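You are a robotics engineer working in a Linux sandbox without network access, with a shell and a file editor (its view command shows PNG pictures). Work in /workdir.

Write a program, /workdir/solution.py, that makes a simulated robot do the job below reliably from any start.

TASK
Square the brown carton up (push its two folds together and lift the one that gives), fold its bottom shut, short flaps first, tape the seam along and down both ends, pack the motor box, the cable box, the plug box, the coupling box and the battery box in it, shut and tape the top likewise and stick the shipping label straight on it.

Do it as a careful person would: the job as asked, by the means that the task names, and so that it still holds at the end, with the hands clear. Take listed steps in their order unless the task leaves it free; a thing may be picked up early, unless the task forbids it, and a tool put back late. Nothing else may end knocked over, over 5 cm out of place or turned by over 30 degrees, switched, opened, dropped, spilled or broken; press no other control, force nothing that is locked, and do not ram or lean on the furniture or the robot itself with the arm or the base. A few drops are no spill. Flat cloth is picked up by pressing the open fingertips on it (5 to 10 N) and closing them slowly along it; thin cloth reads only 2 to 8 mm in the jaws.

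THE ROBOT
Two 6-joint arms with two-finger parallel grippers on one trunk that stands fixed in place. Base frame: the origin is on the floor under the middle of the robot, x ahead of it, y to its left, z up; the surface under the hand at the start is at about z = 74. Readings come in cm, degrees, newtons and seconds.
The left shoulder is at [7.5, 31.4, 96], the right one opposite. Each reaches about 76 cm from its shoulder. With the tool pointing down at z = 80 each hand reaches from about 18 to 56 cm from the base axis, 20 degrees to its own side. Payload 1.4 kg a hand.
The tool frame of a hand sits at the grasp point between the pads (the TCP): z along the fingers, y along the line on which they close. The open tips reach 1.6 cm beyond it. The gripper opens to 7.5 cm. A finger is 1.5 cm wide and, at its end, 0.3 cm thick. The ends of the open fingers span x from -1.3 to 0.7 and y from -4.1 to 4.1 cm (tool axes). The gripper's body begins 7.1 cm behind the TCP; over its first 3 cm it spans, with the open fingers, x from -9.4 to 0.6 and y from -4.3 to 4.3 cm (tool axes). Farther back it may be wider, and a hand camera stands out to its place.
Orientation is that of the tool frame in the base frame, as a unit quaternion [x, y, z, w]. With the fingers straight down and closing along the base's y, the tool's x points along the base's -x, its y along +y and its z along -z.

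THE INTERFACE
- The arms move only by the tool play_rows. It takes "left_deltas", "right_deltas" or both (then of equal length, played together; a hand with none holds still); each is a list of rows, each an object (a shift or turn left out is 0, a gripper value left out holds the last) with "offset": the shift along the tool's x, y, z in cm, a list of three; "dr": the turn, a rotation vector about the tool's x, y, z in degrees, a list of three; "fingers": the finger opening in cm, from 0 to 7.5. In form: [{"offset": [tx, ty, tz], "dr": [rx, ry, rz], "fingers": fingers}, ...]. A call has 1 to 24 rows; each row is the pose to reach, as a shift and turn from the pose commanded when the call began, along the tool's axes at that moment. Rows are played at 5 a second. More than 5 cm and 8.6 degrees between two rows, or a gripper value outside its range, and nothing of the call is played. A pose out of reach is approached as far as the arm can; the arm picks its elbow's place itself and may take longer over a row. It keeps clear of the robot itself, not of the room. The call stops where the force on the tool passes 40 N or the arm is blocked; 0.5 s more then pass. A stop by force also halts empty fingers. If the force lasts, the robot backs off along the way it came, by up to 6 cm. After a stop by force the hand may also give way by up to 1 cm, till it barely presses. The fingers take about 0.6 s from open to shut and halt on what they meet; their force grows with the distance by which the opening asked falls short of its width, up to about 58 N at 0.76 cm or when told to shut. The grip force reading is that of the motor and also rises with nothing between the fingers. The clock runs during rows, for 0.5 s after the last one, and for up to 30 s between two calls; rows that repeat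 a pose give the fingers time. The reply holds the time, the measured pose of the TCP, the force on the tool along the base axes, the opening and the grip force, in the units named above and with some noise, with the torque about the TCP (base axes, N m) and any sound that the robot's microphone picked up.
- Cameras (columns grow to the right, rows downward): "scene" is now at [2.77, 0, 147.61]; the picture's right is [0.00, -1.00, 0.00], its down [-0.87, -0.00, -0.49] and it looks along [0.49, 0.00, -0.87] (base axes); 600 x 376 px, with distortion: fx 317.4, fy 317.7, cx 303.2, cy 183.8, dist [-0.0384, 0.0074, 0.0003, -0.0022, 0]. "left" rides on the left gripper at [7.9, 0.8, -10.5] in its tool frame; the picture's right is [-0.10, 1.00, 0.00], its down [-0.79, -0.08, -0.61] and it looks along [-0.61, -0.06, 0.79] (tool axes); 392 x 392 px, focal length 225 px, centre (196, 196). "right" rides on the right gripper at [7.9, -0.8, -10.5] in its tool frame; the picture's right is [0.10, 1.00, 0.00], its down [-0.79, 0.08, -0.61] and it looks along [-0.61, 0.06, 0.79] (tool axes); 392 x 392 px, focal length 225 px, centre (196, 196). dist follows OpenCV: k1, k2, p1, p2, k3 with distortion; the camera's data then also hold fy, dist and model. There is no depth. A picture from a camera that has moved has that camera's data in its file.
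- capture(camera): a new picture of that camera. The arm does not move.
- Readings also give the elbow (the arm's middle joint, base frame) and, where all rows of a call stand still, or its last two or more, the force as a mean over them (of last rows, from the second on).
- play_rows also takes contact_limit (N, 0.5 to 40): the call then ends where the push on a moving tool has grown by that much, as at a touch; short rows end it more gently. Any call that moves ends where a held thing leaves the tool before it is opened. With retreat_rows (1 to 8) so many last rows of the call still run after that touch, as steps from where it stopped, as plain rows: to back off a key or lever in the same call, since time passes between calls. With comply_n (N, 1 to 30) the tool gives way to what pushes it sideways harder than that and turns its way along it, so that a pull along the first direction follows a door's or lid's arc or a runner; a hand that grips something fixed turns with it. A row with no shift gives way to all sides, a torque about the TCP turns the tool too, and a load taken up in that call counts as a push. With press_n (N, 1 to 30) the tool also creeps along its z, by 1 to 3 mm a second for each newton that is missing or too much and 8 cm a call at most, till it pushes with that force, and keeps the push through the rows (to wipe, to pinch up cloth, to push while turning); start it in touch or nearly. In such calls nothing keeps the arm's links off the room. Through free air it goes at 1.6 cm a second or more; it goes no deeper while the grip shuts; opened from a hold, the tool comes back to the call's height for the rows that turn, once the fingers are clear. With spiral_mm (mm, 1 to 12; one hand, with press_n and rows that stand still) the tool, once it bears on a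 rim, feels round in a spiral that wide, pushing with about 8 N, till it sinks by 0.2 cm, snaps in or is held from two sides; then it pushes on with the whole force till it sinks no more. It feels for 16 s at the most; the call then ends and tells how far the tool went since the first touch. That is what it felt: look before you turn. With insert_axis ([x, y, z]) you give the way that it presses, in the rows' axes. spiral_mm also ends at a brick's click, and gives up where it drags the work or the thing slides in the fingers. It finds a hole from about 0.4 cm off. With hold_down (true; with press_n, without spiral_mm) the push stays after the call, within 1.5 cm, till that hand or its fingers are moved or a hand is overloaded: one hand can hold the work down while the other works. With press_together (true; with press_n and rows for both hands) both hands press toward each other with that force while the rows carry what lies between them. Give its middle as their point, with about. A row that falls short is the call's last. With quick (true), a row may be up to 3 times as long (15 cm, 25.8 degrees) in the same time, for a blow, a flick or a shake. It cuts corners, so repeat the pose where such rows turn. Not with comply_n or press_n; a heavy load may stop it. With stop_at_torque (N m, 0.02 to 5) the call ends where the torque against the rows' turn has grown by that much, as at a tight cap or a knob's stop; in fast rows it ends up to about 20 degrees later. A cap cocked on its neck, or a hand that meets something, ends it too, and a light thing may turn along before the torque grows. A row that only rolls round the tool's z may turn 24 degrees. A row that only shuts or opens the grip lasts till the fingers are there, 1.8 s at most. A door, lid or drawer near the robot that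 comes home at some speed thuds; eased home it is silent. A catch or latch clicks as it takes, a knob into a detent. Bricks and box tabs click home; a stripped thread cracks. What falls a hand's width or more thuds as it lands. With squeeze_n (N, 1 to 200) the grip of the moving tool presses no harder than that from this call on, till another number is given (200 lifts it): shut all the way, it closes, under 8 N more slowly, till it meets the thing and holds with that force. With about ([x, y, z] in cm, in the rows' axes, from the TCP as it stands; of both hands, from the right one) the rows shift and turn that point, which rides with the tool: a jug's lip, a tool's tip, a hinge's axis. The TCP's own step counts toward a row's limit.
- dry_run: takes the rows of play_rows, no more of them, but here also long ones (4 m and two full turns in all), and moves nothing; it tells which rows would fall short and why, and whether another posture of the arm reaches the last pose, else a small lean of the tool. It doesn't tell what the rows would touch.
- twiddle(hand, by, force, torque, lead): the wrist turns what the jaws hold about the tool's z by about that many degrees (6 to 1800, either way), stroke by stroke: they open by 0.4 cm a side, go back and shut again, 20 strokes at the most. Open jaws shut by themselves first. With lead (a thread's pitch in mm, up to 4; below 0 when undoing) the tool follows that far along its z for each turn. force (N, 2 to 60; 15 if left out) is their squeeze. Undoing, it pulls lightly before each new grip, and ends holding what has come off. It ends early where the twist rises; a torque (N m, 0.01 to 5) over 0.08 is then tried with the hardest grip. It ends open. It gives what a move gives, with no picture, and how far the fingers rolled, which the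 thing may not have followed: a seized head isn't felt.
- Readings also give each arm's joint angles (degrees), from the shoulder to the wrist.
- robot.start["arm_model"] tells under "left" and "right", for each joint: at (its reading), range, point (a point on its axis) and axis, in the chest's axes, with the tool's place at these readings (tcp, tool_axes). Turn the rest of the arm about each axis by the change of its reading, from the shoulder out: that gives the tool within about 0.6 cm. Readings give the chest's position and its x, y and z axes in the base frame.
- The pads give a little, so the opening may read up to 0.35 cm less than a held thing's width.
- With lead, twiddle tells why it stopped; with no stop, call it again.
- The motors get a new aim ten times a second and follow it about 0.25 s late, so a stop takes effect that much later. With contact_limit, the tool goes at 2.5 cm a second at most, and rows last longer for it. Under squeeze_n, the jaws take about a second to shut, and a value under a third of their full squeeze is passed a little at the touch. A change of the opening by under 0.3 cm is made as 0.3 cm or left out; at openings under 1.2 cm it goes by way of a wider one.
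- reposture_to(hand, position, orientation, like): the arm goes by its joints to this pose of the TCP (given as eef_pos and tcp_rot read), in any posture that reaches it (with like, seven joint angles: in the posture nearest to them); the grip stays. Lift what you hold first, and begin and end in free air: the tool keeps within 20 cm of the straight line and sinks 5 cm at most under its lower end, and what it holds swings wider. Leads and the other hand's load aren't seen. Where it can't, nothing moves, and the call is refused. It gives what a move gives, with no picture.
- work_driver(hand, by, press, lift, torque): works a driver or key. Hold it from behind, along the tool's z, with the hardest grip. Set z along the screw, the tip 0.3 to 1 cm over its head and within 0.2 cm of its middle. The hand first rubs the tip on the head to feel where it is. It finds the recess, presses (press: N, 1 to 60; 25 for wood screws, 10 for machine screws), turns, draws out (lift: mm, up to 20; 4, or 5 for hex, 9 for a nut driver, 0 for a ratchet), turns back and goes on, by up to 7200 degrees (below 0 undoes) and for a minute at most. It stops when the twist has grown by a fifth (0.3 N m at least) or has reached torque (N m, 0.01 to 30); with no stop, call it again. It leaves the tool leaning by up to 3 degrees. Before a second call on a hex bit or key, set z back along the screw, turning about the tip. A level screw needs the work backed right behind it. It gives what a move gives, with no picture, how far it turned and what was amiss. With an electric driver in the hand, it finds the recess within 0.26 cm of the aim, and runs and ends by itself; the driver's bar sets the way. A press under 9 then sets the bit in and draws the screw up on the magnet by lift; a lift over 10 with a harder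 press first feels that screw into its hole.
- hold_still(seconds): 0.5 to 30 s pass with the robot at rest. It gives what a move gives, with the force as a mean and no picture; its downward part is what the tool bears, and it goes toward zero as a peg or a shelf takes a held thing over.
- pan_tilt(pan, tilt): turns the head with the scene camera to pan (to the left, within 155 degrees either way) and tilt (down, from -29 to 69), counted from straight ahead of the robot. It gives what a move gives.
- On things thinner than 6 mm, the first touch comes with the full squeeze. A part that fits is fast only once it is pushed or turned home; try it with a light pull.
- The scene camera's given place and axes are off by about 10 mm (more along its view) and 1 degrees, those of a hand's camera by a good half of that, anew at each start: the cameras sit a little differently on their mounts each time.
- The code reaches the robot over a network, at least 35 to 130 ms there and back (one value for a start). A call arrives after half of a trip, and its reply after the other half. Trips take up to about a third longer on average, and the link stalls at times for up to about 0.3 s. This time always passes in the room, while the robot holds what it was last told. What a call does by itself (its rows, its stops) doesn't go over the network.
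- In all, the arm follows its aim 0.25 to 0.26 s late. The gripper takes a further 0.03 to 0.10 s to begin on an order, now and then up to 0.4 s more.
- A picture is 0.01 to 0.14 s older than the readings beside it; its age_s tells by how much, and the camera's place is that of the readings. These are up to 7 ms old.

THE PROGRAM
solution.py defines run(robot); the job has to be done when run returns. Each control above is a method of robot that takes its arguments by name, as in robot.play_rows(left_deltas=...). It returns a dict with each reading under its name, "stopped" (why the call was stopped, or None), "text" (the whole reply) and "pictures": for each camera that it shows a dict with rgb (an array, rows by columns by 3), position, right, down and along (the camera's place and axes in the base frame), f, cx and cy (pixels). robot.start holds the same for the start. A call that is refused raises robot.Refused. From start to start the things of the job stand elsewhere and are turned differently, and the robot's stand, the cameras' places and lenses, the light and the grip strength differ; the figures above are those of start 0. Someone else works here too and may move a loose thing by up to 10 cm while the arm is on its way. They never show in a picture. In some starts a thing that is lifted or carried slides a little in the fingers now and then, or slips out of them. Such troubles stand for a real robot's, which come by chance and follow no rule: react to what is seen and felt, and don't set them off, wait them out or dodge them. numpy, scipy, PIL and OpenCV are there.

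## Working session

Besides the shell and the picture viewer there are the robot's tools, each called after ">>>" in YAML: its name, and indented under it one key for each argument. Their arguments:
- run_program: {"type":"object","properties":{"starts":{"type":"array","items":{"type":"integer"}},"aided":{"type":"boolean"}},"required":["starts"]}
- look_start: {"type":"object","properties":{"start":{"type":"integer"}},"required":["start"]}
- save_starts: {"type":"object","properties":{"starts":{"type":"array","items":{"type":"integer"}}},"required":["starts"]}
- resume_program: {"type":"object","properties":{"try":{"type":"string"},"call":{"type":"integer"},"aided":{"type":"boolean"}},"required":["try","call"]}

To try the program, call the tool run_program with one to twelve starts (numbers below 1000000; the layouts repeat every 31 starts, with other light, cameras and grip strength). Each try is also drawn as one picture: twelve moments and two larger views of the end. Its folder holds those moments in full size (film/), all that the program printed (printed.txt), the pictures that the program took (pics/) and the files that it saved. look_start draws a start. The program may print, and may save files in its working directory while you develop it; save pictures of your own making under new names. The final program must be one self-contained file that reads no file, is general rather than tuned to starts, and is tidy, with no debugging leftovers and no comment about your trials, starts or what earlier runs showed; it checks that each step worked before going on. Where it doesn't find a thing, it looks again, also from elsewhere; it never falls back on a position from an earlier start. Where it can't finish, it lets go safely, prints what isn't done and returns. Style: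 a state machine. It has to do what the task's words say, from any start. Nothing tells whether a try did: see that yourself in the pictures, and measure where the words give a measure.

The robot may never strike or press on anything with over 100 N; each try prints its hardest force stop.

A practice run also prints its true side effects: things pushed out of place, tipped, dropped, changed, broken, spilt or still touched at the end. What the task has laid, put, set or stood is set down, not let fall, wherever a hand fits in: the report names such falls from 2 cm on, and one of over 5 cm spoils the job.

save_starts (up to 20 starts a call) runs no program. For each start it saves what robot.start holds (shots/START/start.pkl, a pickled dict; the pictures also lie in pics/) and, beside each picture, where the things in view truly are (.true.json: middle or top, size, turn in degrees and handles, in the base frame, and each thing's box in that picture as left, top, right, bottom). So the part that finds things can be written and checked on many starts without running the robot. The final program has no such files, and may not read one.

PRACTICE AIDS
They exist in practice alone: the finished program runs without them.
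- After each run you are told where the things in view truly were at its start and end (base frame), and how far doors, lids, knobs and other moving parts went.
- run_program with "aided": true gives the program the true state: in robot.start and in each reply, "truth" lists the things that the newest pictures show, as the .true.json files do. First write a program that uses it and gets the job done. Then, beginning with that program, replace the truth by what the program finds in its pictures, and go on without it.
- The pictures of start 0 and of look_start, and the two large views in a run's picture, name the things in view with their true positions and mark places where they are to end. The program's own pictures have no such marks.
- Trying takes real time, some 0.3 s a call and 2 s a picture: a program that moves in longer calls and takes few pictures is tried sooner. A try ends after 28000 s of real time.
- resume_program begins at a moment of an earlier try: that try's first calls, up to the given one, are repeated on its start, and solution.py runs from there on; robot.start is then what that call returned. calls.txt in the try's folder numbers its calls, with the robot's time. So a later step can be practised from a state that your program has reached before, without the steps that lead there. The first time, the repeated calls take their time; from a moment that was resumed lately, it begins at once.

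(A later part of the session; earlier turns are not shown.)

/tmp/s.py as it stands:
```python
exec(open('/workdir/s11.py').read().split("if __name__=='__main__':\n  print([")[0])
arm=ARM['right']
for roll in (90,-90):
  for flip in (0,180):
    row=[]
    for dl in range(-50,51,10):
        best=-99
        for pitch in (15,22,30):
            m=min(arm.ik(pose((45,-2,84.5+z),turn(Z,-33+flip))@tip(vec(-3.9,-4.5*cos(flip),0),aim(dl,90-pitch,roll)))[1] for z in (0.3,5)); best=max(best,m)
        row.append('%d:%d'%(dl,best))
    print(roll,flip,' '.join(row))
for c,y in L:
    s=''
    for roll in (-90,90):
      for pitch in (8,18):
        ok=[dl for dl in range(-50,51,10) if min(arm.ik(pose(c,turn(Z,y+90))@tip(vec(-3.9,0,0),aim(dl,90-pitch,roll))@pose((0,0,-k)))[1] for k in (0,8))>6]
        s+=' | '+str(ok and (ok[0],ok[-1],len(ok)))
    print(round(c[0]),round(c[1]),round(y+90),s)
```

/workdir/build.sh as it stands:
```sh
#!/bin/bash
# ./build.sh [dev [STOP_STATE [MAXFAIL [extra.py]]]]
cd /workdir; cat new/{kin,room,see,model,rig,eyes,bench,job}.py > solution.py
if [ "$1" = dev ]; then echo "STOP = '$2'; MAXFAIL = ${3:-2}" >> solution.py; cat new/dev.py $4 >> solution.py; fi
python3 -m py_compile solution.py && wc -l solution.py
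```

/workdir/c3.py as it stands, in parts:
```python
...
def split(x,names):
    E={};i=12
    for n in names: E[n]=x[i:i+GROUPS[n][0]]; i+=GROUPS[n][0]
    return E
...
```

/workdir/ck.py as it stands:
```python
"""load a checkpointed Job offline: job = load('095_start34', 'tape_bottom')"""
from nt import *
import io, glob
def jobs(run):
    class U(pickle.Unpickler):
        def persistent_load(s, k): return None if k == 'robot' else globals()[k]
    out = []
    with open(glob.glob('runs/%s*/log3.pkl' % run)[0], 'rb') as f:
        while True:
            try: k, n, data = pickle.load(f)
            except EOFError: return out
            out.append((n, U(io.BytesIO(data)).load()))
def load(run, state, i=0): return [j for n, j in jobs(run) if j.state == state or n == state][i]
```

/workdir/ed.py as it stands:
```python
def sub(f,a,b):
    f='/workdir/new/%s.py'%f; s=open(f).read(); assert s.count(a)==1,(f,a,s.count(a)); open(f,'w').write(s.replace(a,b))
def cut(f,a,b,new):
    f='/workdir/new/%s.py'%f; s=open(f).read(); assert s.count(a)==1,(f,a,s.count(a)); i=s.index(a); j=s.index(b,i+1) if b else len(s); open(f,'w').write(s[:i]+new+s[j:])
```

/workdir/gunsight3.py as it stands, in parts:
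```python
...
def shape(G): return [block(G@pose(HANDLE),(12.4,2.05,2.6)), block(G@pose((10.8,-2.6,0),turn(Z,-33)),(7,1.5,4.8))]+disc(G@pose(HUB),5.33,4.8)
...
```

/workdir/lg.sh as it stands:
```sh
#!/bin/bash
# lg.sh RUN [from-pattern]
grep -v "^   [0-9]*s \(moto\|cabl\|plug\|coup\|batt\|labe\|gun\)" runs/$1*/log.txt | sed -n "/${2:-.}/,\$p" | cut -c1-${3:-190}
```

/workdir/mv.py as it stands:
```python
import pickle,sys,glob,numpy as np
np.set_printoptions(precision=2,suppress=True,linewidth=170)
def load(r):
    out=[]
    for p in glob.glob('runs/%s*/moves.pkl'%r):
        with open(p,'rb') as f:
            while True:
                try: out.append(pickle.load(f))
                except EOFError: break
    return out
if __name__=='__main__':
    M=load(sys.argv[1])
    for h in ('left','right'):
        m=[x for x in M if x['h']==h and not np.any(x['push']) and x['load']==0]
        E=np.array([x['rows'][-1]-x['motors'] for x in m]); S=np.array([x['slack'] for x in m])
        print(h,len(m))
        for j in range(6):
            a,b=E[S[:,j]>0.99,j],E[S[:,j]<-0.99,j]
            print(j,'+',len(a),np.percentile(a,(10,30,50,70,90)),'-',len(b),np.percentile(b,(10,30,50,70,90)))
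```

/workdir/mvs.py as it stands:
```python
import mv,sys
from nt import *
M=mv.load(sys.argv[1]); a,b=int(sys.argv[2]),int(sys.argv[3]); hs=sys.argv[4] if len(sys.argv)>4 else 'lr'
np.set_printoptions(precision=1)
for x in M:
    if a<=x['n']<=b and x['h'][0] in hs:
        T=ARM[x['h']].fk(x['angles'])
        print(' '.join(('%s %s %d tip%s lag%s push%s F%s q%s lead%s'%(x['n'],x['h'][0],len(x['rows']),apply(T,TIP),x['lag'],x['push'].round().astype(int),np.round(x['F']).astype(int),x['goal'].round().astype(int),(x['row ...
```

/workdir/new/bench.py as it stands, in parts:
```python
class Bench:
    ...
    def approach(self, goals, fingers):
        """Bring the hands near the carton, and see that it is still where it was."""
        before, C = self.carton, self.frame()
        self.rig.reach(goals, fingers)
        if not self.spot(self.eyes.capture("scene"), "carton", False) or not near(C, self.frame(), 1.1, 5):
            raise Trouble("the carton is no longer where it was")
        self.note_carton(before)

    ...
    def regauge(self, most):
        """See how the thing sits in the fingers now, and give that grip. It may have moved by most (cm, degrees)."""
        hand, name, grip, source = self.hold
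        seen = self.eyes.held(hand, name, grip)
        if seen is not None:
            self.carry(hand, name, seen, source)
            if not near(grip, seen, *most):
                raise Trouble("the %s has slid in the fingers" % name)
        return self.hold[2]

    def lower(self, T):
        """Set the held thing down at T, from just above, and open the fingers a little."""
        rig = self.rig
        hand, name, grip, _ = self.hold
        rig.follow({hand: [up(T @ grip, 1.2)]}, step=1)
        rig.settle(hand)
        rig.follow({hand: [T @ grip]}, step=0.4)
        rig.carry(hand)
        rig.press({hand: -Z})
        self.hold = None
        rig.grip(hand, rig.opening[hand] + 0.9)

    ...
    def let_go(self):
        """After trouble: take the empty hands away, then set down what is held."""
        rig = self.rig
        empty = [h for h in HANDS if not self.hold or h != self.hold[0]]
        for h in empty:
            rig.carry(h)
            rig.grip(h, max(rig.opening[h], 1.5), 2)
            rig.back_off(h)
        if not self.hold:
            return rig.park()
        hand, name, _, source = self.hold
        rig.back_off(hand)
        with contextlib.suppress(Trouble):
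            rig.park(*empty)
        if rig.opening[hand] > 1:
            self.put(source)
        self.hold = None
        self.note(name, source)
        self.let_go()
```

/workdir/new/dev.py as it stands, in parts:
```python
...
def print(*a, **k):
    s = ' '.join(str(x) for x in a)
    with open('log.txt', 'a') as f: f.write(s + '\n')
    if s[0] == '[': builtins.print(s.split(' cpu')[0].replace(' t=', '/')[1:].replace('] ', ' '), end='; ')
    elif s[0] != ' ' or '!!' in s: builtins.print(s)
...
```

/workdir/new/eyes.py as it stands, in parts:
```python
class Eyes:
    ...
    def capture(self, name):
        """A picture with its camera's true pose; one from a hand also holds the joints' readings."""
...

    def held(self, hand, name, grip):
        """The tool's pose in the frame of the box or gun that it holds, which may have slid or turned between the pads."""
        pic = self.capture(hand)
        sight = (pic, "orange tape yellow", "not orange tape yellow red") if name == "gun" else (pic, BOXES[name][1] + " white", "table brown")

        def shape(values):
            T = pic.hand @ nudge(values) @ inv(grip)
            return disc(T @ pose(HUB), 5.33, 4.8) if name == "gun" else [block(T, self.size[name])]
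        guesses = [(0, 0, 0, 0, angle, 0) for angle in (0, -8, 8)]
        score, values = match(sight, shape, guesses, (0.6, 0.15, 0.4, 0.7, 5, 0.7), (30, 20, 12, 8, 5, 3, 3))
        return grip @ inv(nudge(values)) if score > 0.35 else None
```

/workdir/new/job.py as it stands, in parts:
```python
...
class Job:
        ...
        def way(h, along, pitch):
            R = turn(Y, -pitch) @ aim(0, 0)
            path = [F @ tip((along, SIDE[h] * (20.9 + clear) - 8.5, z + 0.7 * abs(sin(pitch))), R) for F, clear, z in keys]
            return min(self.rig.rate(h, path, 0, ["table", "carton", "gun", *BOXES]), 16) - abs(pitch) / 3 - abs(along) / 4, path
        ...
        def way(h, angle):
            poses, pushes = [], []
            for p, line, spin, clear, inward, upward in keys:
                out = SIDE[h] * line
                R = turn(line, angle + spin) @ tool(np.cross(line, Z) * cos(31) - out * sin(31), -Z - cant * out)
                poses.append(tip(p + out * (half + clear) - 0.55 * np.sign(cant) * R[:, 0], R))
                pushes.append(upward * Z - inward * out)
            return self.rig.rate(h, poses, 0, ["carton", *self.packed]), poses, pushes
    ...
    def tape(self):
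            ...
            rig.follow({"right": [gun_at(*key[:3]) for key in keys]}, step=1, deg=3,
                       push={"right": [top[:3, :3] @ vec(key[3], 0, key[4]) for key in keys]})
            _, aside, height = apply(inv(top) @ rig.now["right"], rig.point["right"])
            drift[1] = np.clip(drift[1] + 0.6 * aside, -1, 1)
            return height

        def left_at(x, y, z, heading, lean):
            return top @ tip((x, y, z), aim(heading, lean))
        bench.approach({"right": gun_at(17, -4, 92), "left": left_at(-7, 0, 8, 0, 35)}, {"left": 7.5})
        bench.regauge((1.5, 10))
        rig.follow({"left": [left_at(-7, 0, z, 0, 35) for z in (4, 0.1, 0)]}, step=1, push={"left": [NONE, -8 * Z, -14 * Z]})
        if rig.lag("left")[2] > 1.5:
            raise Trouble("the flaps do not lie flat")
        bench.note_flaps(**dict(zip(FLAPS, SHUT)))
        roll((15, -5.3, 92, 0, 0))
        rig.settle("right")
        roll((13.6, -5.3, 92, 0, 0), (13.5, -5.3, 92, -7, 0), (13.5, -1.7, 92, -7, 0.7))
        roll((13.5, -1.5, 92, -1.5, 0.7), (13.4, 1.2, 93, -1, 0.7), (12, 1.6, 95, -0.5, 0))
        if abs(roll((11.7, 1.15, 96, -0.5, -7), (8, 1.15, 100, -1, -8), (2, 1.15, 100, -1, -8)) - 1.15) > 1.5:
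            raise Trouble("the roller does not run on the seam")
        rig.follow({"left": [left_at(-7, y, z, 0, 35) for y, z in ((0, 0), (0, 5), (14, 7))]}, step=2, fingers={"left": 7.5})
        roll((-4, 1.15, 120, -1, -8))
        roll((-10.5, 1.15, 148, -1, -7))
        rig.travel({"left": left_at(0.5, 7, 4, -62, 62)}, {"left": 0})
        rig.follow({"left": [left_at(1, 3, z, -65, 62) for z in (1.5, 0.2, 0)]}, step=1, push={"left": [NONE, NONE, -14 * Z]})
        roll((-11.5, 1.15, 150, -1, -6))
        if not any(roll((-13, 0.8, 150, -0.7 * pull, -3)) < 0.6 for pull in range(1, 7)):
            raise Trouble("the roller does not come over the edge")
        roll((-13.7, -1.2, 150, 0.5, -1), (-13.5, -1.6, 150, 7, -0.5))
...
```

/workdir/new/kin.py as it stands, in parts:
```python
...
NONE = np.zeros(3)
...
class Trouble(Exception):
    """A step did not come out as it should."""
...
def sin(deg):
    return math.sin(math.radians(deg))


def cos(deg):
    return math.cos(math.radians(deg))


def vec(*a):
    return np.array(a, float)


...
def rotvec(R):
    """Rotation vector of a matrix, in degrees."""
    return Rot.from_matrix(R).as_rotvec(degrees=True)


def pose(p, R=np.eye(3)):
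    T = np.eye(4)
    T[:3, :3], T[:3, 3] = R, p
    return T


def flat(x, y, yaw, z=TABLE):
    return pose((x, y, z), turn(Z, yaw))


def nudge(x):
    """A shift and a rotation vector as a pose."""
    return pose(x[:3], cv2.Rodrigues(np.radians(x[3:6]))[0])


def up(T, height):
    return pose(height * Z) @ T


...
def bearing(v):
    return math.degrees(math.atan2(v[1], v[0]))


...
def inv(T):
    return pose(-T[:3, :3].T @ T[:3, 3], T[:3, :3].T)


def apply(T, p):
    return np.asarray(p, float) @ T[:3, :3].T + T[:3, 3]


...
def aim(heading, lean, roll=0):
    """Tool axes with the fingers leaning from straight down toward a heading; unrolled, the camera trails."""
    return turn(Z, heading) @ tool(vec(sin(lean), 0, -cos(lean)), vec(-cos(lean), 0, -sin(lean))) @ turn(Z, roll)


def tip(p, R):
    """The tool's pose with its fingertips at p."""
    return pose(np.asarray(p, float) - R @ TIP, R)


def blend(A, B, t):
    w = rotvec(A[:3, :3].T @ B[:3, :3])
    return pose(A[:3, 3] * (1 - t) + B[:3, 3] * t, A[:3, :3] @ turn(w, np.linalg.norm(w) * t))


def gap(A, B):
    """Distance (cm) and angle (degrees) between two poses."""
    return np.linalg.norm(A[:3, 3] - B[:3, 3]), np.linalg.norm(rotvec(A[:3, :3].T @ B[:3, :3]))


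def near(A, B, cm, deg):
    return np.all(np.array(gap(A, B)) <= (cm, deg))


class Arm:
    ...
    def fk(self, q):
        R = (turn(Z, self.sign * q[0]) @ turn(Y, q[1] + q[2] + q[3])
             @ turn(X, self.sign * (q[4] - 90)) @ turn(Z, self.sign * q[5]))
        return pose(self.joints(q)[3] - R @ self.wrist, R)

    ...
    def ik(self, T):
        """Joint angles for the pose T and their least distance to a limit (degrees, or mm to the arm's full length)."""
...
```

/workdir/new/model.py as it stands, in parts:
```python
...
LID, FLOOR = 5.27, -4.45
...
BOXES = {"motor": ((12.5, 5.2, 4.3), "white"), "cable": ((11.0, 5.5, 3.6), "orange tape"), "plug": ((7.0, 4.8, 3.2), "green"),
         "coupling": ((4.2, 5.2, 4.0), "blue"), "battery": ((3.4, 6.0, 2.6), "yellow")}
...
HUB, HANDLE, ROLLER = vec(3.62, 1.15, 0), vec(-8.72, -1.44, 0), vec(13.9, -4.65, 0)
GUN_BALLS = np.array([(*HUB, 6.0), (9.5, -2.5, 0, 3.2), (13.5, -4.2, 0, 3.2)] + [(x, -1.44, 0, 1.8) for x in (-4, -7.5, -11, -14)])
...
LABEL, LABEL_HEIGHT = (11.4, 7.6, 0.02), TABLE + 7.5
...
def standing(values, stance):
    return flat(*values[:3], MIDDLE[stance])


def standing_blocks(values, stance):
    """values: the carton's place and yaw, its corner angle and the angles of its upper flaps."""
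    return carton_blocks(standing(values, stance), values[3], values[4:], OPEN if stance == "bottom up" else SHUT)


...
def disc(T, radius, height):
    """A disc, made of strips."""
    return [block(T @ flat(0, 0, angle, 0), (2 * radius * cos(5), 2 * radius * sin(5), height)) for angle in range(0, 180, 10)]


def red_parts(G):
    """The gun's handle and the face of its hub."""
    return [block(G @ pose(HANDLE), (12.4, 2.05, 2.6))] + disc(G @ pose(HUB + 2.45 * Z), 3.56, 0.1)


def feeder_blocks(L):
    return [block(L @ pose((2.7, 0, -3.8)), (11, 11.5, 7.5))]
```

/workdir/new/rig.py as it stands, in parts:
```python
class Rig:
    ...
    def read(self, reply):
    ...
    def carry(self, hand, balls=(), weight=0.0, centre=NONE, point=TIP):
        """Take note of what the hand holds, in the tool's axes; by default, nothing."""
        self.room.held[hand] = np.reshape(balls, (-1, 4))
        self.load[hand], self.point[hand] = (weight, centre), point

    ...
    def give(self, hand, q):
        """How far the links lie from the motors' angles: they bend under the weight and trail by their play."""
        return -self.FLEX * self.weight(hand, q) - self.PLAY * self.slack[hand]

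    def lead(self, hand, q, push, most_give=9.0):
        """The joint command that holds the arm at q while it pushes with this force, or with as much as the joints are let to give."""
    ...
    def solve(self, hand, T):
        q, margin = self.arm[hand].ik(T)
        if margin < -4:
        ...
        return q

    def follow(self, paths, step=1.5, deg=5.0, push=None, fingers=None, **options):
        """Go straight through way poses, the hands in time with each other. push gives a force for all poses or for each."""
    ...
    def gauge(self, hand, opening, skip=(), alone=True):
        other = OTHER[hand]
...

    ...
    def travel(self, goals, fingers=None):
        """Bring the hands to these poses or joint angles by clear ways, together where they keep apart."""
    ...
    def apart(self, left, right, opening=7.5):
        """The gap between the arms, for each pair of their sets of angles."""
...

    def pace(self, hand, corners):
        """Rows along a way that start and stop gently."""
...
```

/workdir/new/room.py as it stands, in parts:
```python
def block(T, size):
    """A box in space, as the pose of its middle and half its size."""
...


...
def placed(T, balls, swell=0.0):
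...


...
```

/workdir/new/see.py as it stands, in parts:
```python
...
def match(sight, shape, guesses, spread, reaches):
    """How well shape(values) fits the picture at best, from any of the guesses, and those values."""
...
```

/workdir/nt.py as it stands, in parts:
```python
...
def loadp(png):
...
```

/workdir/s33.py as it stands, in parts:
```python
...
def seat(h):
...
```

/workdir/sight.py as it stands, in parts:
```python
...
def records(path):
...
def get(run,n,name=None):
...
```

```bash
cd /workdir && cat > /tmp/ap.py <<'EOF'
import sys; sys.path.insert(0,'/workdir')
from ck import *
j=load('143_start77','tape_bottom'); rig=j.rig
for stance in ('bottom up','upright'):
  top=up(standing(j.TAPING,stance),LID)
  def gun_at(x,z,pitch):
    R = np.column_stack([vec(-cos(pitch), 0, -sin(pitch)), vec(sin(pitch), 0, -cos(pitch)), -Y])
    return top @ pose(vec(x, 0, z) - R @ ROLLER, R) @ j.TAPING_GRIP
  def left_at(x, y, z, heading, lean): return top @ tip((x, y, z), aim(heading, lean))
  for stop in (2,3.5):
    qr=rig.solve('right',gun_at(stop,1.15,100))
    for name,path in {'now':[(-7,0,0,0,35),(-7,0,5,0,35),(-7,14,7,0,35)],'back':[(-7,0,0,0,35),(-8.5,1,4,0,38),(-8.5,14,7,0,38)],'back2':[(-7.5,0,0,0,37),(-9,1,4,0,40),(-9,14,7,0,40)]}.items():
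        P=[left_at(*p) for p in path]; Q=[rig.arm['left'].ik(blend(a,b,t)) for a,b in zip(P,P[1:]) for t in np.linspace(0,1,5)]
        g=rig.apart(np.array([q for q,_ in Q]),qr,2.1)
        rest=[rig.solve('right',gun_at(*k)) for k in ((-1,1.15,110),(-4,1.15,120),(-7,1.15,134),(-10.5,1.15,148))]
        rig.carry('right'); own=rig.gauge('left',7.5,['carton'])(np.array([q for q,_ in Q])).min()
        print(stance,stop,name,g.round(1),'margin %.0f own %.1f'%(min(m for _,m in Q),own),rig.apart(Q[-1][0],np.array(rest),2.1).round(1))
  # lead on the way to the start pose
  B=inv(j.TAPING_GRIP); rig.carry('right',placed(B,GUN_BALLS),4.5,apply(B,2.5*X),apply(B,ROLLER))
  rig.room.things.pop('gun',None); rig.room.things['carton']=standing_blocks((*j.TAPING,90,54,90,54,90),stance)
  q0=rig.solve('right',up(j.gun_ready@j.TAPING_GRIP,3)); q1=rig.solve('right',gun_at(17,-4,92))
  rows=rig.pace('right',rig.room.way('right',q0,q1,rig.gauge('right',2.1)))
  last=q0; L=[]
  for q in rows:
      rig.slack['right']=np.clip(rig.slack['right']+(q-last)/0.25,-1,1); last=q
      c=rig.lead('right',q,NONE); L.append(gap(rig.arm['right'].fk(c),rig.arm['right'].fk(q-rig.give('right',q)))[0])
  print(len(rows),np.round(L,1)); print(np.array([rig.arm['right'].fk(q)[:3,3] for q in rows[::4]]).round())
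  rig.carry('right')
EOF
python3 /tmp/ap.py
```

```text
bottom up 2 now [3.3 3.  2.8 2.8 2.6 2.6 4.7 5.5 7.2 9.5] margin 41 own 11.2 [6.7 6.7 7.7 9. ]
bottom up 2 back [ 3.3  3.7  4.3  4.9  5.5  5.5  7.1  7.8  9.1 11. ] margin 47 own 11.2 [7.3 6.5 7.  8.7]
bottom up 2 back2 [ 4.5  4.9  5.5  6.1  6.6  6.6  8.   8.6  9.9 11.7] margin 50 own 10.5 [7.7 6.5 6.8 8.7]
bottom up 3.5 now [ 4.7  4.4  4.3  4.2  3.8  3.8  6.   6.9  8.4 10.6] margin 41 own 11.2 [6.7 6.7 7.7 9. ]
bottom up 3.5 back [ 4.7  5.2  5.7  6.4  6.8  6.8  8.5  9.1 10.4 12.2] margin 47 own 11.2 [7.3 6.5 7.  8.7]
bottom up 3.5 back2 [ 5.9  6.4  6.9  7.5  7.8  7.8  9.4 10.  11.2 12.9] margin 50 own 10.5 [7.7 6.5 6.8 8.7]
35 [5.  5.4 5.8 6.1 6.2 6.1 6.1 6.1 6.  6.  6.  5.9 5.9 5.9 5.9 5.8 5.9 5.9 5.9 5.9 6.  6.1 6.2 6.3 6.4 6.5 6.7 6.9 7.1 7.3 7.4 2.9 2.4 2.5 2.5]
[[ 43. -53.  79.]
 [ 50. -56.  85.]
 [ 53. -51.  89.]
 [ 56. -46.  92.]
 [ 59. -42.  96.]
 [ 60. -37.  99.]
 [ 61. -32. 103.]
 [ 62. -26. 108.]
 [ 62. -15. 108.]]
upright 2 now [3.3 3.  2.8 2.8 2.6 2.6 4.7 5.5 7.2 9.5] margin 60 own 7.6 [6.7 6.7 7.7 9. ]
upright 2 back [ 3.3  3.7  4.3  4.9  5.5  5.5  7.1  7.8  9.1 11. ] margin 57 own 7.4 [7.3 6.5 7.  8.7]
upright 2 back2 [ 4.5  4.9  5.5  6.1  6.6  6.6  8.   8.6  9.9 11.7] margin 53 own 6.7 [7.7 6.5 6.8 8.7]
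upright 3.5 now [ 4.7  4.4  4.3  4.2  3.8  3.8  6.   6.9  8.4 10.6] margin 60 own 7.6 [6.7 6.7 7.7 9. ]
upright 3.5 back [ 4.7  5.2  5.7  6.4  6.8  6.8  8.5  9.1 10.4 12.2] margin 57 own 7.4 [7.3 6.5 7.  8.7]
upright 3.5 back2 [ 5.9  6.4  6.9  7.5  7.8  7.8  9.4 10.  11.2 12.9] margin 53 own 6.7 [7.7 6.5 6.8 8.7]
33 [4.  5.3 5.7 5.9 6.  5.9 5.9 5.8 5.8 5.7 5.7 5.7 5.7 5.6 5.6 5.8 6.  6.  6.1 6.2 6.4 6.5 6.7 6.8 7.  4.5 4.5 4.5 4.6 4.6 4.6 4.7 4.7]
[[ 43. -53.  79.]
 [ 50. -51.  85.]
 [ 53. -47.  89.]
 [ 56. -43.  92.]
 [ 58. -38.  95.]
 [ 59. -34.  99.]
 [ 60. -29. 103.]
 [ 62. -20. 101.]
 [ 62. -12. 100.]]
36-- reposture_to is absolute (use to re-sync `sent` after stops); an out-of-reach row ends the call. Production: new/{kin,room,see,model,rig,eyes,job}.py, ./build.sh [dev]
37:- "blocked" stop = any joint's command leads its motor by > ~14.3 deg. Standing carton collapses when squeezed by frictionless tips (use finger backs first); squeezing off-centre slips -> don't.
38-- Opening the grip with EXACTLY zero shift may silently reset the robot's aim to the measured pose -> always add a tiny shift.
--
```

```bash
cd /workdir && cat > /tmp/ap.py <<'EOF'
import sys; sys.path.insert(0,'/workdir')
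from ck import *
j=load('143_start77','tape_bottom'); rig=j.rig
for stance in ('bottom up','upright'):
  top=up(standing(j.TAPING,stance),LID)
  def gun_at(x,z,pitch):
    R = np.column_stack([vec(-cos(pitch), 0, -sin(pitch)), vec(sin(pitch), 0, -cos(pitch)), -Y])
    return top @ pose(vec(x, 0, z) - R @ ROLLER, R) @ j.TAPING_GRIP
  B=inv(j.TAPING_GRIP); rig.carry('right',placed(B,GUN_BALLS),4.5,apply(B,2.5*X),apply(B,ROLLER))
  rig.room.things.pop('gun',None); rig.room.things['carton']=standing_blocks((*j.TAPING,90,54,90,54,90),stance)
  q0=rig.solve('right',up(j.gun_ready@j.TAPING_GRIP,3)); q1=rig.solve('right',gun_at(17,-4,92))
  for via in ((-14,-16,6),(-18,-22,6),(-10,-20,8)):
    qv,m=rig.arm['right'].ik(pose(via)@gun_at(17,-4,92))
    rows=np.vstack([rig.pace('right',rig.room.way('right',a,b,rig.gauge('right',2.1))) for a,b in ((q0,qv),(qv,q1))])
    last=q0; L=[]
    for q in rows:
      rig.slack['right']=np.clip(rig.slack['right']+(q-last)/0.25,-1,1); last=q
      c=rig.lead('right',q,NONE); L.append(gap(rig.arm['right'].fk(c),rig.arm['right'].fk(q-rig.give('right',q)))[0])
    print(via,round(m),qv.round(),len(rows),np.round(L[::2],1))
EOF
python3 /tmp/ap.py
```

```text
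(-14, -16, 6) 23 [-16.   3.  89.  39.  23. -42.] 43 [5.  4.8 5.1 5.  4.8 4.7 4.5 4.4 4.3 4.2 4.1 4.  4.  4.  4.1 4.2 4.3 3.  3.4 3.9 4.4 4.6]
(-18, -22, 6) 15 [-28.   8.  79.  74.  16. -73.] 44 [3.7 5.3 4.8 4.6 4.4 4.2 4.1 4.  3.9 3.8 3.7 3.7 3.6 3.7 3.7 3.9 4.  2.1 2.6 3.2 4.  4.5]
(-10, -20, 8) 20 [-20.  18.  65.  56.  20. -49.] 43 [4.5 4.8 4.7 4.7 4.6 4.5 4.4 4.4 4.3 4.3 4.3 4.3 4.3 4.4 4.5 4.6 4.7 1.2 1.5 1.9 2.2 2.4]
(-14, -16, 6) 23 [-16.   3. 109.  20.  23. -42.] 45 [3.1 4.3 3.6 3.5 3.4 3.4 3.3 3.2 3.1 3.  2.9 2.8 2.7 2.7 2.7 2.8 3.  3.2 3.2 3.6 4.1 4.5 4.6]
(-18, -22, 6) 15 [-28.   6. 100.  55.  16. -73.] 48 [4.3 5.4 5.4 4.8 4.6 4.4 4.2 4.  3.6 3.  2.8 2.7 2.6 2.6 2.6 2.7 2.8 2.9 3.1 3.3 3.1 3.7 4.3 4.6]
(-10, -20, 8) 20 [-20.  15.  89.  36.  20. -49.] 43 [4.6 4.7 4.8 4.7 4.6 4.5 4.4 4.3 4.3 4.2 4.2 4.2 4.3 4.5 4.7 4.9 5.1 2.4 1.6 2.  4.5 4.6]
```

```bash
cd /workdir && cp -r new new_b143 && cat > e_.py <<'EOF'
from ed import *
sub('model','''def feeder_blocks(L):''','''def tape_roll(G):
    return disc(G @ pose(HUB), 5.33, 4.8)


def bright_parts(G):
    """The gun's handle, its roll, and the tape from there to the roller."""
    return red_parts(G)[:1] + tape_roll(G) + [block(G @ flat(10.8, -2.6, -33, 0), (7, 1.5, 4.8))]


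def feeder_blocks(L):''')
cut('eyes','''    def held(self''',None,'''    def held(self, hand, name, grip):
        """The tool's pose in the frame of the box or gun that it holds, which may have slid or turned between the pads.

        The gun's tilt shows only to the head, which sees it edge on."""
        pic = self.capture(hand)

        def refit(grip, sight, shape, angles, spread, reaches):
            guesses = [(0, 0, 0, 0, angle, 0) for angle in angles]
            score, values = match(sight, lambda v: shape(pic.hand @ nudge(v) @ inv(grip)), guesses, spread, reaches)
            return grip @ inv(nudge(values)) if score > 0.3 else grip
        close = (30, 20, 12, 8, 5, 3, 3)
        if name in BOXES:
            sight = (pic, BOXES[name][1] + " white", "table brown")
            return refit(grip, sight, lambda T: [block(T, self.size[name])], (0, -8, 8), (0.6, 0.15, 0.4, 0.7, 5, 0.7), close)
        grip = refit(grip, (pic, "orange tape yellow", "not orange tape yellow red"), tape_roll, [0], (0.6, 0.15, 0.4, 0.7, 1, 0.7), close)
        sight = (self.capture("scene"), "red orange tape brown", "table grey dark")
        return refit(grip, sight, bright_parts, (0, -5, 5), (0.15, 0.15, 0.7, 1, 4, 1), (7, 5, 4, 3, 2, 2))
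''')
cut('bench','''        seen = self.eyes.held(hand, name, grip)''','''    def lower(self''','''        seen = self.eyes.held(hand, name, grip)
        self.carry(hand, name, seen, source)
        if not near(grip, seen, *most):
            raise Trouble("the %s has slid in the fingers" % name)
        return seen

''')
sub('bench','''            rig.carry(h)
            rig.grip(h, max''','''            rig.carry(h)
            rig.follow({h: [rig.now[h]]})
            rig.grip(h, max''')
sub('job','''        bench.approach({"right": gun_at(17, -4, 92), "left"''','''        rig.travel({"right": pose((-10, -18, 7)) @ gun_at(17, -4, 92)})
        bench.approach({"right": gun_at(17, -4, 92), "left"''')
sub('job','(2, 1.15, 100, -1, -8)) - 1.15)','(3, 1.15, 100, -1, -8)) - 1.15)')
sub('job','''[left_at(-7, y, z, 0, 35) for y, z in ((0, 0), (0, 5), (14, 7))]''','''[left_at(-7, 0, 0, 0, 35), left_at(-8.5, 1, 4, 0, 38), left_at(-8.5, 14, 7, 0, 38)]''')
sub('job','bench.regauge((1.5, 10))','bench.regauge((2, 10))')
EOF
python3 e_.py; cat > /tmp/hg.py <<'EOF'
import sys; sys.path.insert(0,'/workdir')
from ck import *
import mv,re
from sight import get
for d in sorted(glob.glob('runs/143_*')+glob.glob('runs/138_*')):
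    run=d[5:]; L=open(d+'/log.txt').read().split('\n'); M=mv.load(run); J=jobs(run); out=[]
    for l in L:
        m=re.match(r'\s+(\d+) held gun',l)
        if not m: continue
        n=int(m[1]); j=[j for c,j in J if c<n][-1]; e=j.eyes
        far,R=get(run,n-1,'carton'); close,_=get(run,n)
        q=j.rig.ideal['right'].ik(close.T@inv(e.seat['right']))[0]
        close.hand=j.rig.arm['right'].fk([x for x in M if x['h']=='right' and x['n']<n][-1]['angles']); close.T=close.hand@e.seat['right']@e.mount['right']
        e.capture=lambda name: far if name=='scene' else close
        g=e.held('right','gun',j.TAPING_GRIP); D=inv(g)@j.TAPING_GRIP
        top=up(standing(R[-1][5],R[-1][4]),LID); dr=top[:3,:3].T@(apply(close.hand@inv(g),ROLLER)-apply(close.hand@inv(j.TAPING_GRIP),ROLLER))
        out.append('%s t%.1f'%(dr.round(1),rotvec(D[:3,:3])[1]))
    print(run,*out)
EOF
python3 /tmp/hg.py
```

```text
138_start62 [ 0.2  0.7 -0.3] t0.3 [ 0.2  0.8 -0.3] t-1.0
138_start63 [-0.2  1.3 -0.1] t-0.8 [-0.1  1.2 -0.1] t-1.0 [-0.1  1.3 -0.1] t-1.1
138_start64 [0.2 0.7 0. ] t-0.6 [-0.1  0.8 -0. ] t-1.0
138_start65 [ 0.1  1.1 -0.3] t-0.2 [-0.   1.2 -0.1] t-0.9
138_start66
138_start67 [ 0.1  1.5 -0.9] t-1.9 [ 0.1  0.4 -0.5] t2.0
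138_start68 [ 0.2  0.2 -0.1] t-0.7 [ 0.2  0.6 -0.1] t-1.0
138_start69 [ 0.5  1.4 -0.8] t-2.5 [ 0.1  0.7 -0.1] t-0.4
138_start70 [-0.2  0.6  0.1] t0.7 [-0.   0.9 -0.2] t0.2
138_start78 [ 0.3  1.1 -0.3] t-0.6
143_start66
143_start71 [ 0.1  2.8 -0.1] t-4.7 [ 0.   0.8 -0.3] t-0.7
143_start72 [-0.   0.8 -0.1] t0.1 [-0.3  1.6 -0.7] t-2.8
143_start73 [ 0.1  1.9 -0.3] t-4.1 [-0.4  0.5  0. ] t-0.4
143_start74 [-0.4  0.7 -0.3] t-1.1 [-0.2  0.7 -0.1] t-1.3 [-0.2  0.6 -0.2] t-1.3
143_start75 [-0.2  1.  -0.1] t-1.0 [-0.2  0.6 -0.3] t-0.2
143_start76 [-0.2  0.7  0.1] t-1.2 [ 0.1  0.5 -0.2] t-0.7 [-0.1  0.6 -0.1] t-1.2 [-0.   0.7 -0.1] t-1.0
143_start77 [-0.   1.1 -0.1] t-0.8 [ 0.   1.3 -0.1] t-0.7 [-0.   1.4 -0. ] t-1.2
143_start79 [-0.1  0.7  0.1] t-0.5 [ 0.   0.7 -0.2] t-0.7
143_start80 [ 0.2  1.3 -0.2] t-0.8 [ 0.1  1.7 -0.6] t-2.2
143_start81
```

```bash
cd /workdir && cat > e_.py <<'EOF'
from ed import *
cut('model','''def bright_parts(G):''','''def feeder_blocks''','''def bright_parts(G):
    """The gun's handle, its roll and the tape from there to the roller, these two with the side plate behind them."""
    plate = G @ pose(-0.2 * Z)
    return red_parts(G)[:1] + disc(plate @ pose(HUB), 5.33, 5.2) + [block(plate @ flat(10.8, -2.6, -33, 0), (7, 1.5, 5.2))]


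''')
EOF
python3 e_.py; python3 /tmp/hg.py | tail -10; cat > /tmp/lb.py <<'EOF'
import sys; sys.path.insert(0,'/workdir')
from ck import *
from sight import get, records
for d in sorted(glob.glob('runs/143_*')+glob.glob('runs/138_*')+glob.glob('runs/136_*')):
    run=d[5:]; R=records(d+'/sights.pkl'); out=[]; prev=None
    for r in R:
        if r[1]=='label' and prev is not None and r[3][2,3]<120:
            pic,_=get(run,r[0],'label'); g=[(*prev[:2,3],bearing(prev[:3,0]),LABEL_HEIGHT)]
            for reaches,spread in (((8,6,4,3,2,2),(2,2,20,0.3)),((24,16,10,6,4,3,2,2),(1.5,1.5,6,0.5))):
                s,v=match((pic,'paper','not paper'),lambda v:[block(flat(*v),LABEL)],g,spread,reaches)
                out.append('q%.2f %s'%(s,(v-g[0]).round(1)))
            out.append('|')
        prev=r[6].get('label',prev)
    if out: print(run[-2:],*out[:6])
EOF
python3 /tmp/lb.py
```

```text
143_start71 [ 0.2  2.7 -0.1] t-4.6 [ 0.1  0.8 -0.3] t-0.7
143_start72 [ 0.   0.7 -0.1] t0.2 [-0.2  1.4 -0.7] t-2.4
143_start73 [ 0.1  1.7 -0.3] t-3.8 [-0.4  0.4  0. ] t-0.1
143_start74 [-0.4  0.6 -0.3] t-1.1 [-0.2  0.7 -0.1] t-1.3 [-0.1  0.6 -0.2] t-1.4
143_start75 [ 0.   1.  -0.1] t-1.0 [-0.1  0.5 -0.3] t-0.2
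143_start76 [-0.1  0.5  0. ] t-1.0 [ 0.1  0.4 -0.2] t-0.6 [-0.   0.5 -0.1] t-0.8 [-0.1  0.6 -0.1] t-1.0
143_start77 [ 0.1  1.1 -0.1] t-0.9 [ 0.   1.2 -0.1] t-0.6 [-0.1  1.4 -0. ] t-1.3
143_start79 [0.1 0.7 0.1] t-0.6 [ 0.1  0.6 -0.2] t-0.4
143_start80 [ 0.4  1.3 -0.2] t-0.8 [ 0.1  1.7 -0.6] t-2.2
143_start81
35 q0.91 [ 0.7 -0.3  1.4 -0.8] q0.92 [ 0.7 -0.3  1.4 -0.8] |
36 q0.91 [ 0.6 -0.6  0.4 -0.6] q0.92 [ 0.7 -0.6  0.4 -0.6] | q0.94 [ 0.8 -0.6  0.8 -0.6] q0.94 [ 0.9 -0.6  0.8 -0.6] |
37 q0.93 [ 0.4 -0.1  0.7 -0.4] q0.93 [ 0.4 -0.1  0.7 -0.4] |
39 q0.93 [ 0.3 -0.6 -0.6 -0.5] q0.93 [ 0.3 -0.5 -0.5 -0.5] |
43 q0.92 [ 0.3 -0.8 -0.7 -0.3] q0.92 [ 0.3 -0.8 -0.7 -0.3] |Traceback (most recent call last):
  File "/tmp/lb.py", line 5, in <module>
    run=d[5:]; R=records(d+'/sights.pkl'); out=[]; prev=None
                 ~~~~~~~^^^^^^^^^^^^^^^^^
  File "/workdir/sight.py", line 6, in records
    with open(path,'rb') as f:
         ~~~~^^^^^^^^^^^
FileNotFoundError: [Errno 2] No such file or directory: 'runs/136_start78/sights.pkl'
```

```bash
cd /workdir && sed -i "s/+glob.glob('runs\/136_\*')//" /tmp/lb.py && python3 /tmp/lb.py; python3 mvs.py 143_start73 606 617 r | cut -c1-150; ./lg.sh 143_start73 "\] label" | head -12 | cut -c1-120; ./build.sh dev label 2 exp/t1.py
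```

```text
62 q0.91 [ 1.2 -0.3  1.5 -1.1] q0.92 [ 1.3 -0.3  1.5 -1.1] |
63 q0.95 [ 0.6 -0.8 -0.2 -0.6] q0.95 [ 0.6 -0.8 -0.2 -0.6] |
64 q0.92 [ 0.3 -0.7 -0.4 -0.4] q0.92 [ 0.4 -0.7 -0.4 -0.4] |
65 q0.91 [ 0.2 -0.4  1.2 -0.8] q0.92 [ 0.2 -0.4  1.2 -0.8] |
68 q0.94 [ 0.6 -0.5  0.  -0.4] q0.95 [ 0.6 -0.5 -0.  -0.4] |
69 q0.90 [ 0.  -0.2 -0.3 -0.5] q0.91 [ 0.1 -0.2 -0.3 -0.5] |
70 q0.97 [-0.1 -0.2  0.2 -0.5] q0.97 [-0.1 -0.2  0.2 -0.5] |
71 q0.92 [-0.9 -0.9  0.6 -0. ] q0.92 [-0.9 -0.9  0.6 -0. ] |
72 q0.89 [-0.2  0.1  0.5 -0.3] q0.89 [-0.2  0.   0.5 -0.3] |
73 q0.88 [-0.2 -0.7 -0.1 -0.1] q0.88 [-0.1 -0.7 -0.1 -0.1] | q0.93 [-0.2 -0.6 -0.2 -0.3] q0.95 [-0.2 -0.6 -0.2 -0.3] |
74 q0.94 [ 0.3 -0.6 -0.3 -0.7] q0.94 [ 0.4 -0.6 -0.3 -0.7] |
75 q0.94 [ 0.1 -0.6 -0.1 -0.2] q0.94 [ 0.1 -0.6 -0.1 -0.2] |
77 q0.93 [ 0.2 -0.6 -0.  -0.2] q0.93 [ 0.2 -0.6 -0.  -0.2] |
79 q0.90 [ 0.5 -0.3  0.2 -0.3] q0.90 [ 0.5 -0.3  0.2 -0.3] |
80 q0.43 [ 0.7  1.6  0.4 -0.8] q0.91 [ 0.6 -0.8 -1.4 -0.9] | q0.44 [ 0.6  1.5  0.2 -0.9] q0.91 [ 0.5 -0.8 -1.4 -0.9] |
607 r 7 tip[53.8 -9. 82. ] lag[0.3 -0.1 0.1] push[0 0 0] F[-9 0 2] q[12 42 95 6 49 -14] lead[0 1 -1 1 -1 -1]
609 r 18 tip[23.6 -51.2 93.7] lag[-0.1 -0.2 -0. ] push[0 0 0] F[4 -4 2] q[-50 0 110 60 90 0] lead[0 -1 1 1 1 1]
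612 r 23 tip[65.1 -37.5 83.2] lag[-0. 0.2 0.1] push[0 0 0] F[2 0 3] q[-1 49 110 -47 98 -87] lead[0 2 1 -2 1 -1]
614 r 2 tip[67.2 -38.5 82.7] lag[-0. -0.2 0.1] push[0 0 0] F[-7 0 4] q[-2 52 103 -44 97 -87] lead[0 2 -1 1 -1 -1]
615 r 3 tip[69.9 -38.6 82.2] lag[-0.1 -0.3 0. ] push[0 0 0] F[-7 1 3] q[-2 57 94 -39 97 -87] lead[0 2 -1 1 0 0]
[592 t=1146] label cpu54
   595s carton [ 44  -2 -31  89  88  89  88  90]  q0.94
   610s carton [48  3 22 88 88 89 85 90]  q0.96
   611s carton [48  3 22 88 89 89 84 90]  q0.96
   613H labe(74 -38 0) q0.88
   !! call 616 stopped: stopped in row 3 (right hand): the force on the tool passed its limit at 40 N (the readings are 
Could not stick the label on: a move was cut short (stopped in row 3 (right hand): the force on the tool passed its limi
[624 t=1210] label cpu56
   625s carton [48  3 22 88 90 88 84 90]  q0.96
   626 label None q0.00 None
   627s carton [48  3 22 88 89 88 84 90]  q0.97
   628s carton [48  3 22 88 89 88 84 90]  q0.97
2170 solution.py
```

>>> resume_program:
  try: "143_start76"
  call: 532
  aided: true

```text
start 76: the program ran to its end; ended at 1180 s after 80 calls; force stops 1, the hardest at 44 N; side effects: none; picture: runs/144_start76/film.png
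truly, at the start (base frame, cm): brown carton middle [44.0, 8.5, 74.2], turned -90.0 degrees; motor box middle [33.0, 41.0, 76.1], turned 28.0 degrees; brown carton inside top [39.5, 8.5, 82.8], turned -90.0 degrees; cable box middle [51.2, 40.8, 75.8], turned 23.0 degrees; plug box middle [66.5, 15.9, 75.6], turned -107.0 degrees; coupling box middle [63.8, 25.2, 76.0], turned 169.0 degrees; battery box middle [40.3, 31.1, 75.3], turned 9.0 degrees; shipping label middle [69.5, -33.0, 81.5], turned -90.0 degrees; brown carton back bottom flap middle [34.6, -8.5, 75.2], turned to 0.0 degrees (shut 90.0, open 0.0); brown carton front bottom flap middle [34.6, 8.5, 74.2], turned to 0.0 degrees (shut 90.0, open 0.0); brown carton back wall middle [44.0, -8.5, 75.2], turned to 178.0 degrees (shut 90.0, open 0.0); brown carton left bottom flap middle [35.0, 12.0, 74.9], turned to 0.0 degrees (shut 90.0, open 0.0); brown carton left wall middle [44.0, 12.0, 74.9], turned to 2.0 degrees (shut 90.0, open 0.0); brown carton back top flap middle [53.4, -8.5, 75.2], turned to 0.0 degrees (shut 90.0, open 0.0); brown carton left top flap middle [53.0, 12.0, 74.9], turned to 0.0 degrees (shut 90.0, open 0.0); brown carton front top flap middle [53.4, 8.5, 74.2], turned to 0.0 degrees (shut 90.0, open 0.0)
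truly, at the end (base frame, cm): brown carton middle [40.2, -9.6, 79.2], turned 147.0 degrees; shipping label middle [69.5, -33.0, 81.5], turned -90.0 degrees; label feeder middle [72.1, -33.0, 77.7], turned -90.0 degrees; brown carton left wall middle [55.2, -8.9, 79.2], turned to 90.4 degrees (shut 90.0, open 0.0); brown carton right top flap middle [38.3, 1.9, 83.9], turned to 90.0 degrees (shut 90.0, open 0.0); brown carton left top flap middle [51.6, -6.5, 83.9], turned to 90.0 degrees (shut 90.0, open 0.0); brown carton right wall middle [34.7, 4.3, 79.2], turned to 90.4 degrees (shut 90.0, open 0.0); red tape gun middle [40.1, -45.8, 76.9], turned 35.0 degrees; brown carton front top flap middle [42.6, -6.0, 84.3], turned to 90.2 degrees (shut 90.0, open 0.0); brown carton back top flap middle [47.4, 1.3, 84.3], turned to 90.3 degrees (shut 90.0, open 0.0); brown carton back wall middle [49.7, 5.0, 79.2], turned to 89.6 degrees (shut 90.0, open 0.0)
truly, parts that move: brown carton back bottom flap turns from 90 (shut) to 0 (open) degrees: 0 at the start, 0 to 90.5 on the way, 90 at the end; brown carton front bottom flap turns from 90 (shut) to 0 (open) degrees: 0 at the start, 0 to 90.5 on the way, 90 at the end; brown carton back wall turns from 90 (shut) to 0 (open) degrees: 178 at the start, 45 to 178 on the way, 89.6 at the end; brown carton left bottom flap turns from 90 (shut) to 0 (open) degrees: 0 at the start, 0 to 159.2 on the way, 89.7 at the end; brown carton left wall turns from 90 (shut) to 0 (open) degrees: 2 at the start, 2 to 135 on the way, 90.4 at the end; brown carton back top flap turns from 90 (shut) to 0 (open) degrees: 0 at the start, -1.4 to 90.3 on the way, 90.3 at the end; brown carton left top flap turns from 90 (shut) to 0 (open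) degrees: 0 at the start, 0 to 120.6 on the way, 90 at the end; brown carton front top flap turns from 90 (shut) to 0 (open) degrees: 0 at the start, -1.3 to 90.3 on the way, 90.2 at the end
533/1034 tape_top; 612/1180 label;
```

```bash
cd /workdir && grep "aim\|held\|taped" runs/144*/log.txt | cut -c1-175; python3 sight.py 143_start73 613:label 617 2>/dev/null || python3 sight.py 143_start73 613:label; sed -n 612,624p runs/143_start73/calls.txt; ls runs/143_start73/film
```

```text
   561 held gun [ 0.  -0.1  0.3] [-0.1 -0.8  0.1] q0.90
   564 aim [15.   0.  -5.3] [0. 0. 0.] read [14.7  0.4 -5.1] true [15.7  0.7 -4.4] 94 F [ 8.  6. -3.] None ([44.9, -2.3, 74.8], 147.0)
   567 aim [13.5 -0.2 -1.7] [-7.  -0.   0.7] read [12.8  0.1 -1.5] true [14.2  0.4 -0.8] 94 F [ 7. -1. -9.] rip ([44.9, -2.3, 74.8], 147.0)
   569 aim [12.  -0.3  1.6] [-0.5  0.   0. ] read [11.2 -0.1  1.6] true [12.3  0.2  2.3] 97 F [ 8.  6. -2.] None ([44.9, -2.3, 74.8], 147.0)
   571 aim [ 3.  -0.2  1.2] [-1.  0. -8.] read [ 2.2 -0.8  0.3] true [ 3.2 -0.2  1.2] 101 F [6. 5. 3.] rip, rip ([44.9, -2.3, 74.8], 147.0)
   574 aim [-4.   0.2  1.2] [-1.  0. -8.] read [-5.  -0.2  0.3] true [-3.8  0.5  1.3] 122 F [2. 5. 3.] rip, rip ([44.9, -2.3, 74.8], 147.0)
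   576 aim [-10.5   0.3   1.1] [-1.  0. -7.] read [-11.2   0.4   0.4] true [-10.2   1.    1.2] 149 F [ 3. -5.  3.] rip, rip ([44.9, -2.3, 74.8], 147.0)
   580 aim [-11.5   0.1   1.1] [-1.  0. -6.] read [-13.    0.4  -0.2] true [-12.7   1.1   0.1] 149 F [ 3. -5. -0.] None ([44.9, -2.3, 74.8], 147.0)
   582 aim [-13.   -0.1   0.8] [-0.7 -0.  -3. ] read [-14.7   0.2  -1.1] true [-14.    0.9  -0.7] 148 F [ 5. -5. -3.] None ([44.9, -2.3, 74.8], 147.0)
   584 aim [-13.5  -0.2  -1.6] [ 7.   0.  -0.5] read [-13.1  -0.9  -2. ] true [-12.9   0.   -1.7] 151 F [-7.  0.  0.] rip ([44.9, -2.3, 74.8], 147.0)
   586 aim [-13.5   0.3  -5.1] [ 8.  -0.  -0.7] read [-13.1  -0.1  -5.6] true [-12.8   0.9  -5.2] 151 F [-7. -4. -0.] rip, snap, rip ([44.9, -2.3, 74.8], 147.0)
   588 aim [-16.5   0.4  -5. ] [0. 0. 0.] read [-16.6   0.6  -4.8] true [-16.    1.2  -4.6] 146 F [ 2.  0. -9.] None ([44.9, -2.3, 74.8], 147.0)
   590 aim [-22.3  -3.   -4. ] [0. 0. 0.] read [-22.2  -2.7  -3.7] true [-21.9  -1.9  -3.7] 122 F [-5.  4. -5.] snap ([44.9, -2.3, 74.8], 147.0)
   604 taped [43. 46. 49. 50. 50. 51. 52. 52. 52. 51. 51.]
   607 taped [52. 50. 51.]
   611 taped [45. 43. 43.]
612 1193.1 s play_rows
613 1193.2 s capture
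614 1194.6 s play_rows
615 1195.9 s play_rows
616 1197.0 s play_rows
617 1198.0 s play_rows
618 1198.9 s play_rows
619 1199.9 s play_rows
620 1201.6 s play_rows
621 1207.1 s play_rows
622 1208.0 s reposture_to
623 1208.8 s reposture_to
624 1209.9 s hold_still
00_0s.png
01_193s.png
02_465s.png
03_681s.png
04_822s.png
05_962s.png
06_1114s.png
07_1162s.png
08_1210s.png
09_1255s.png
10_1290s.png
11_1323s.png
```

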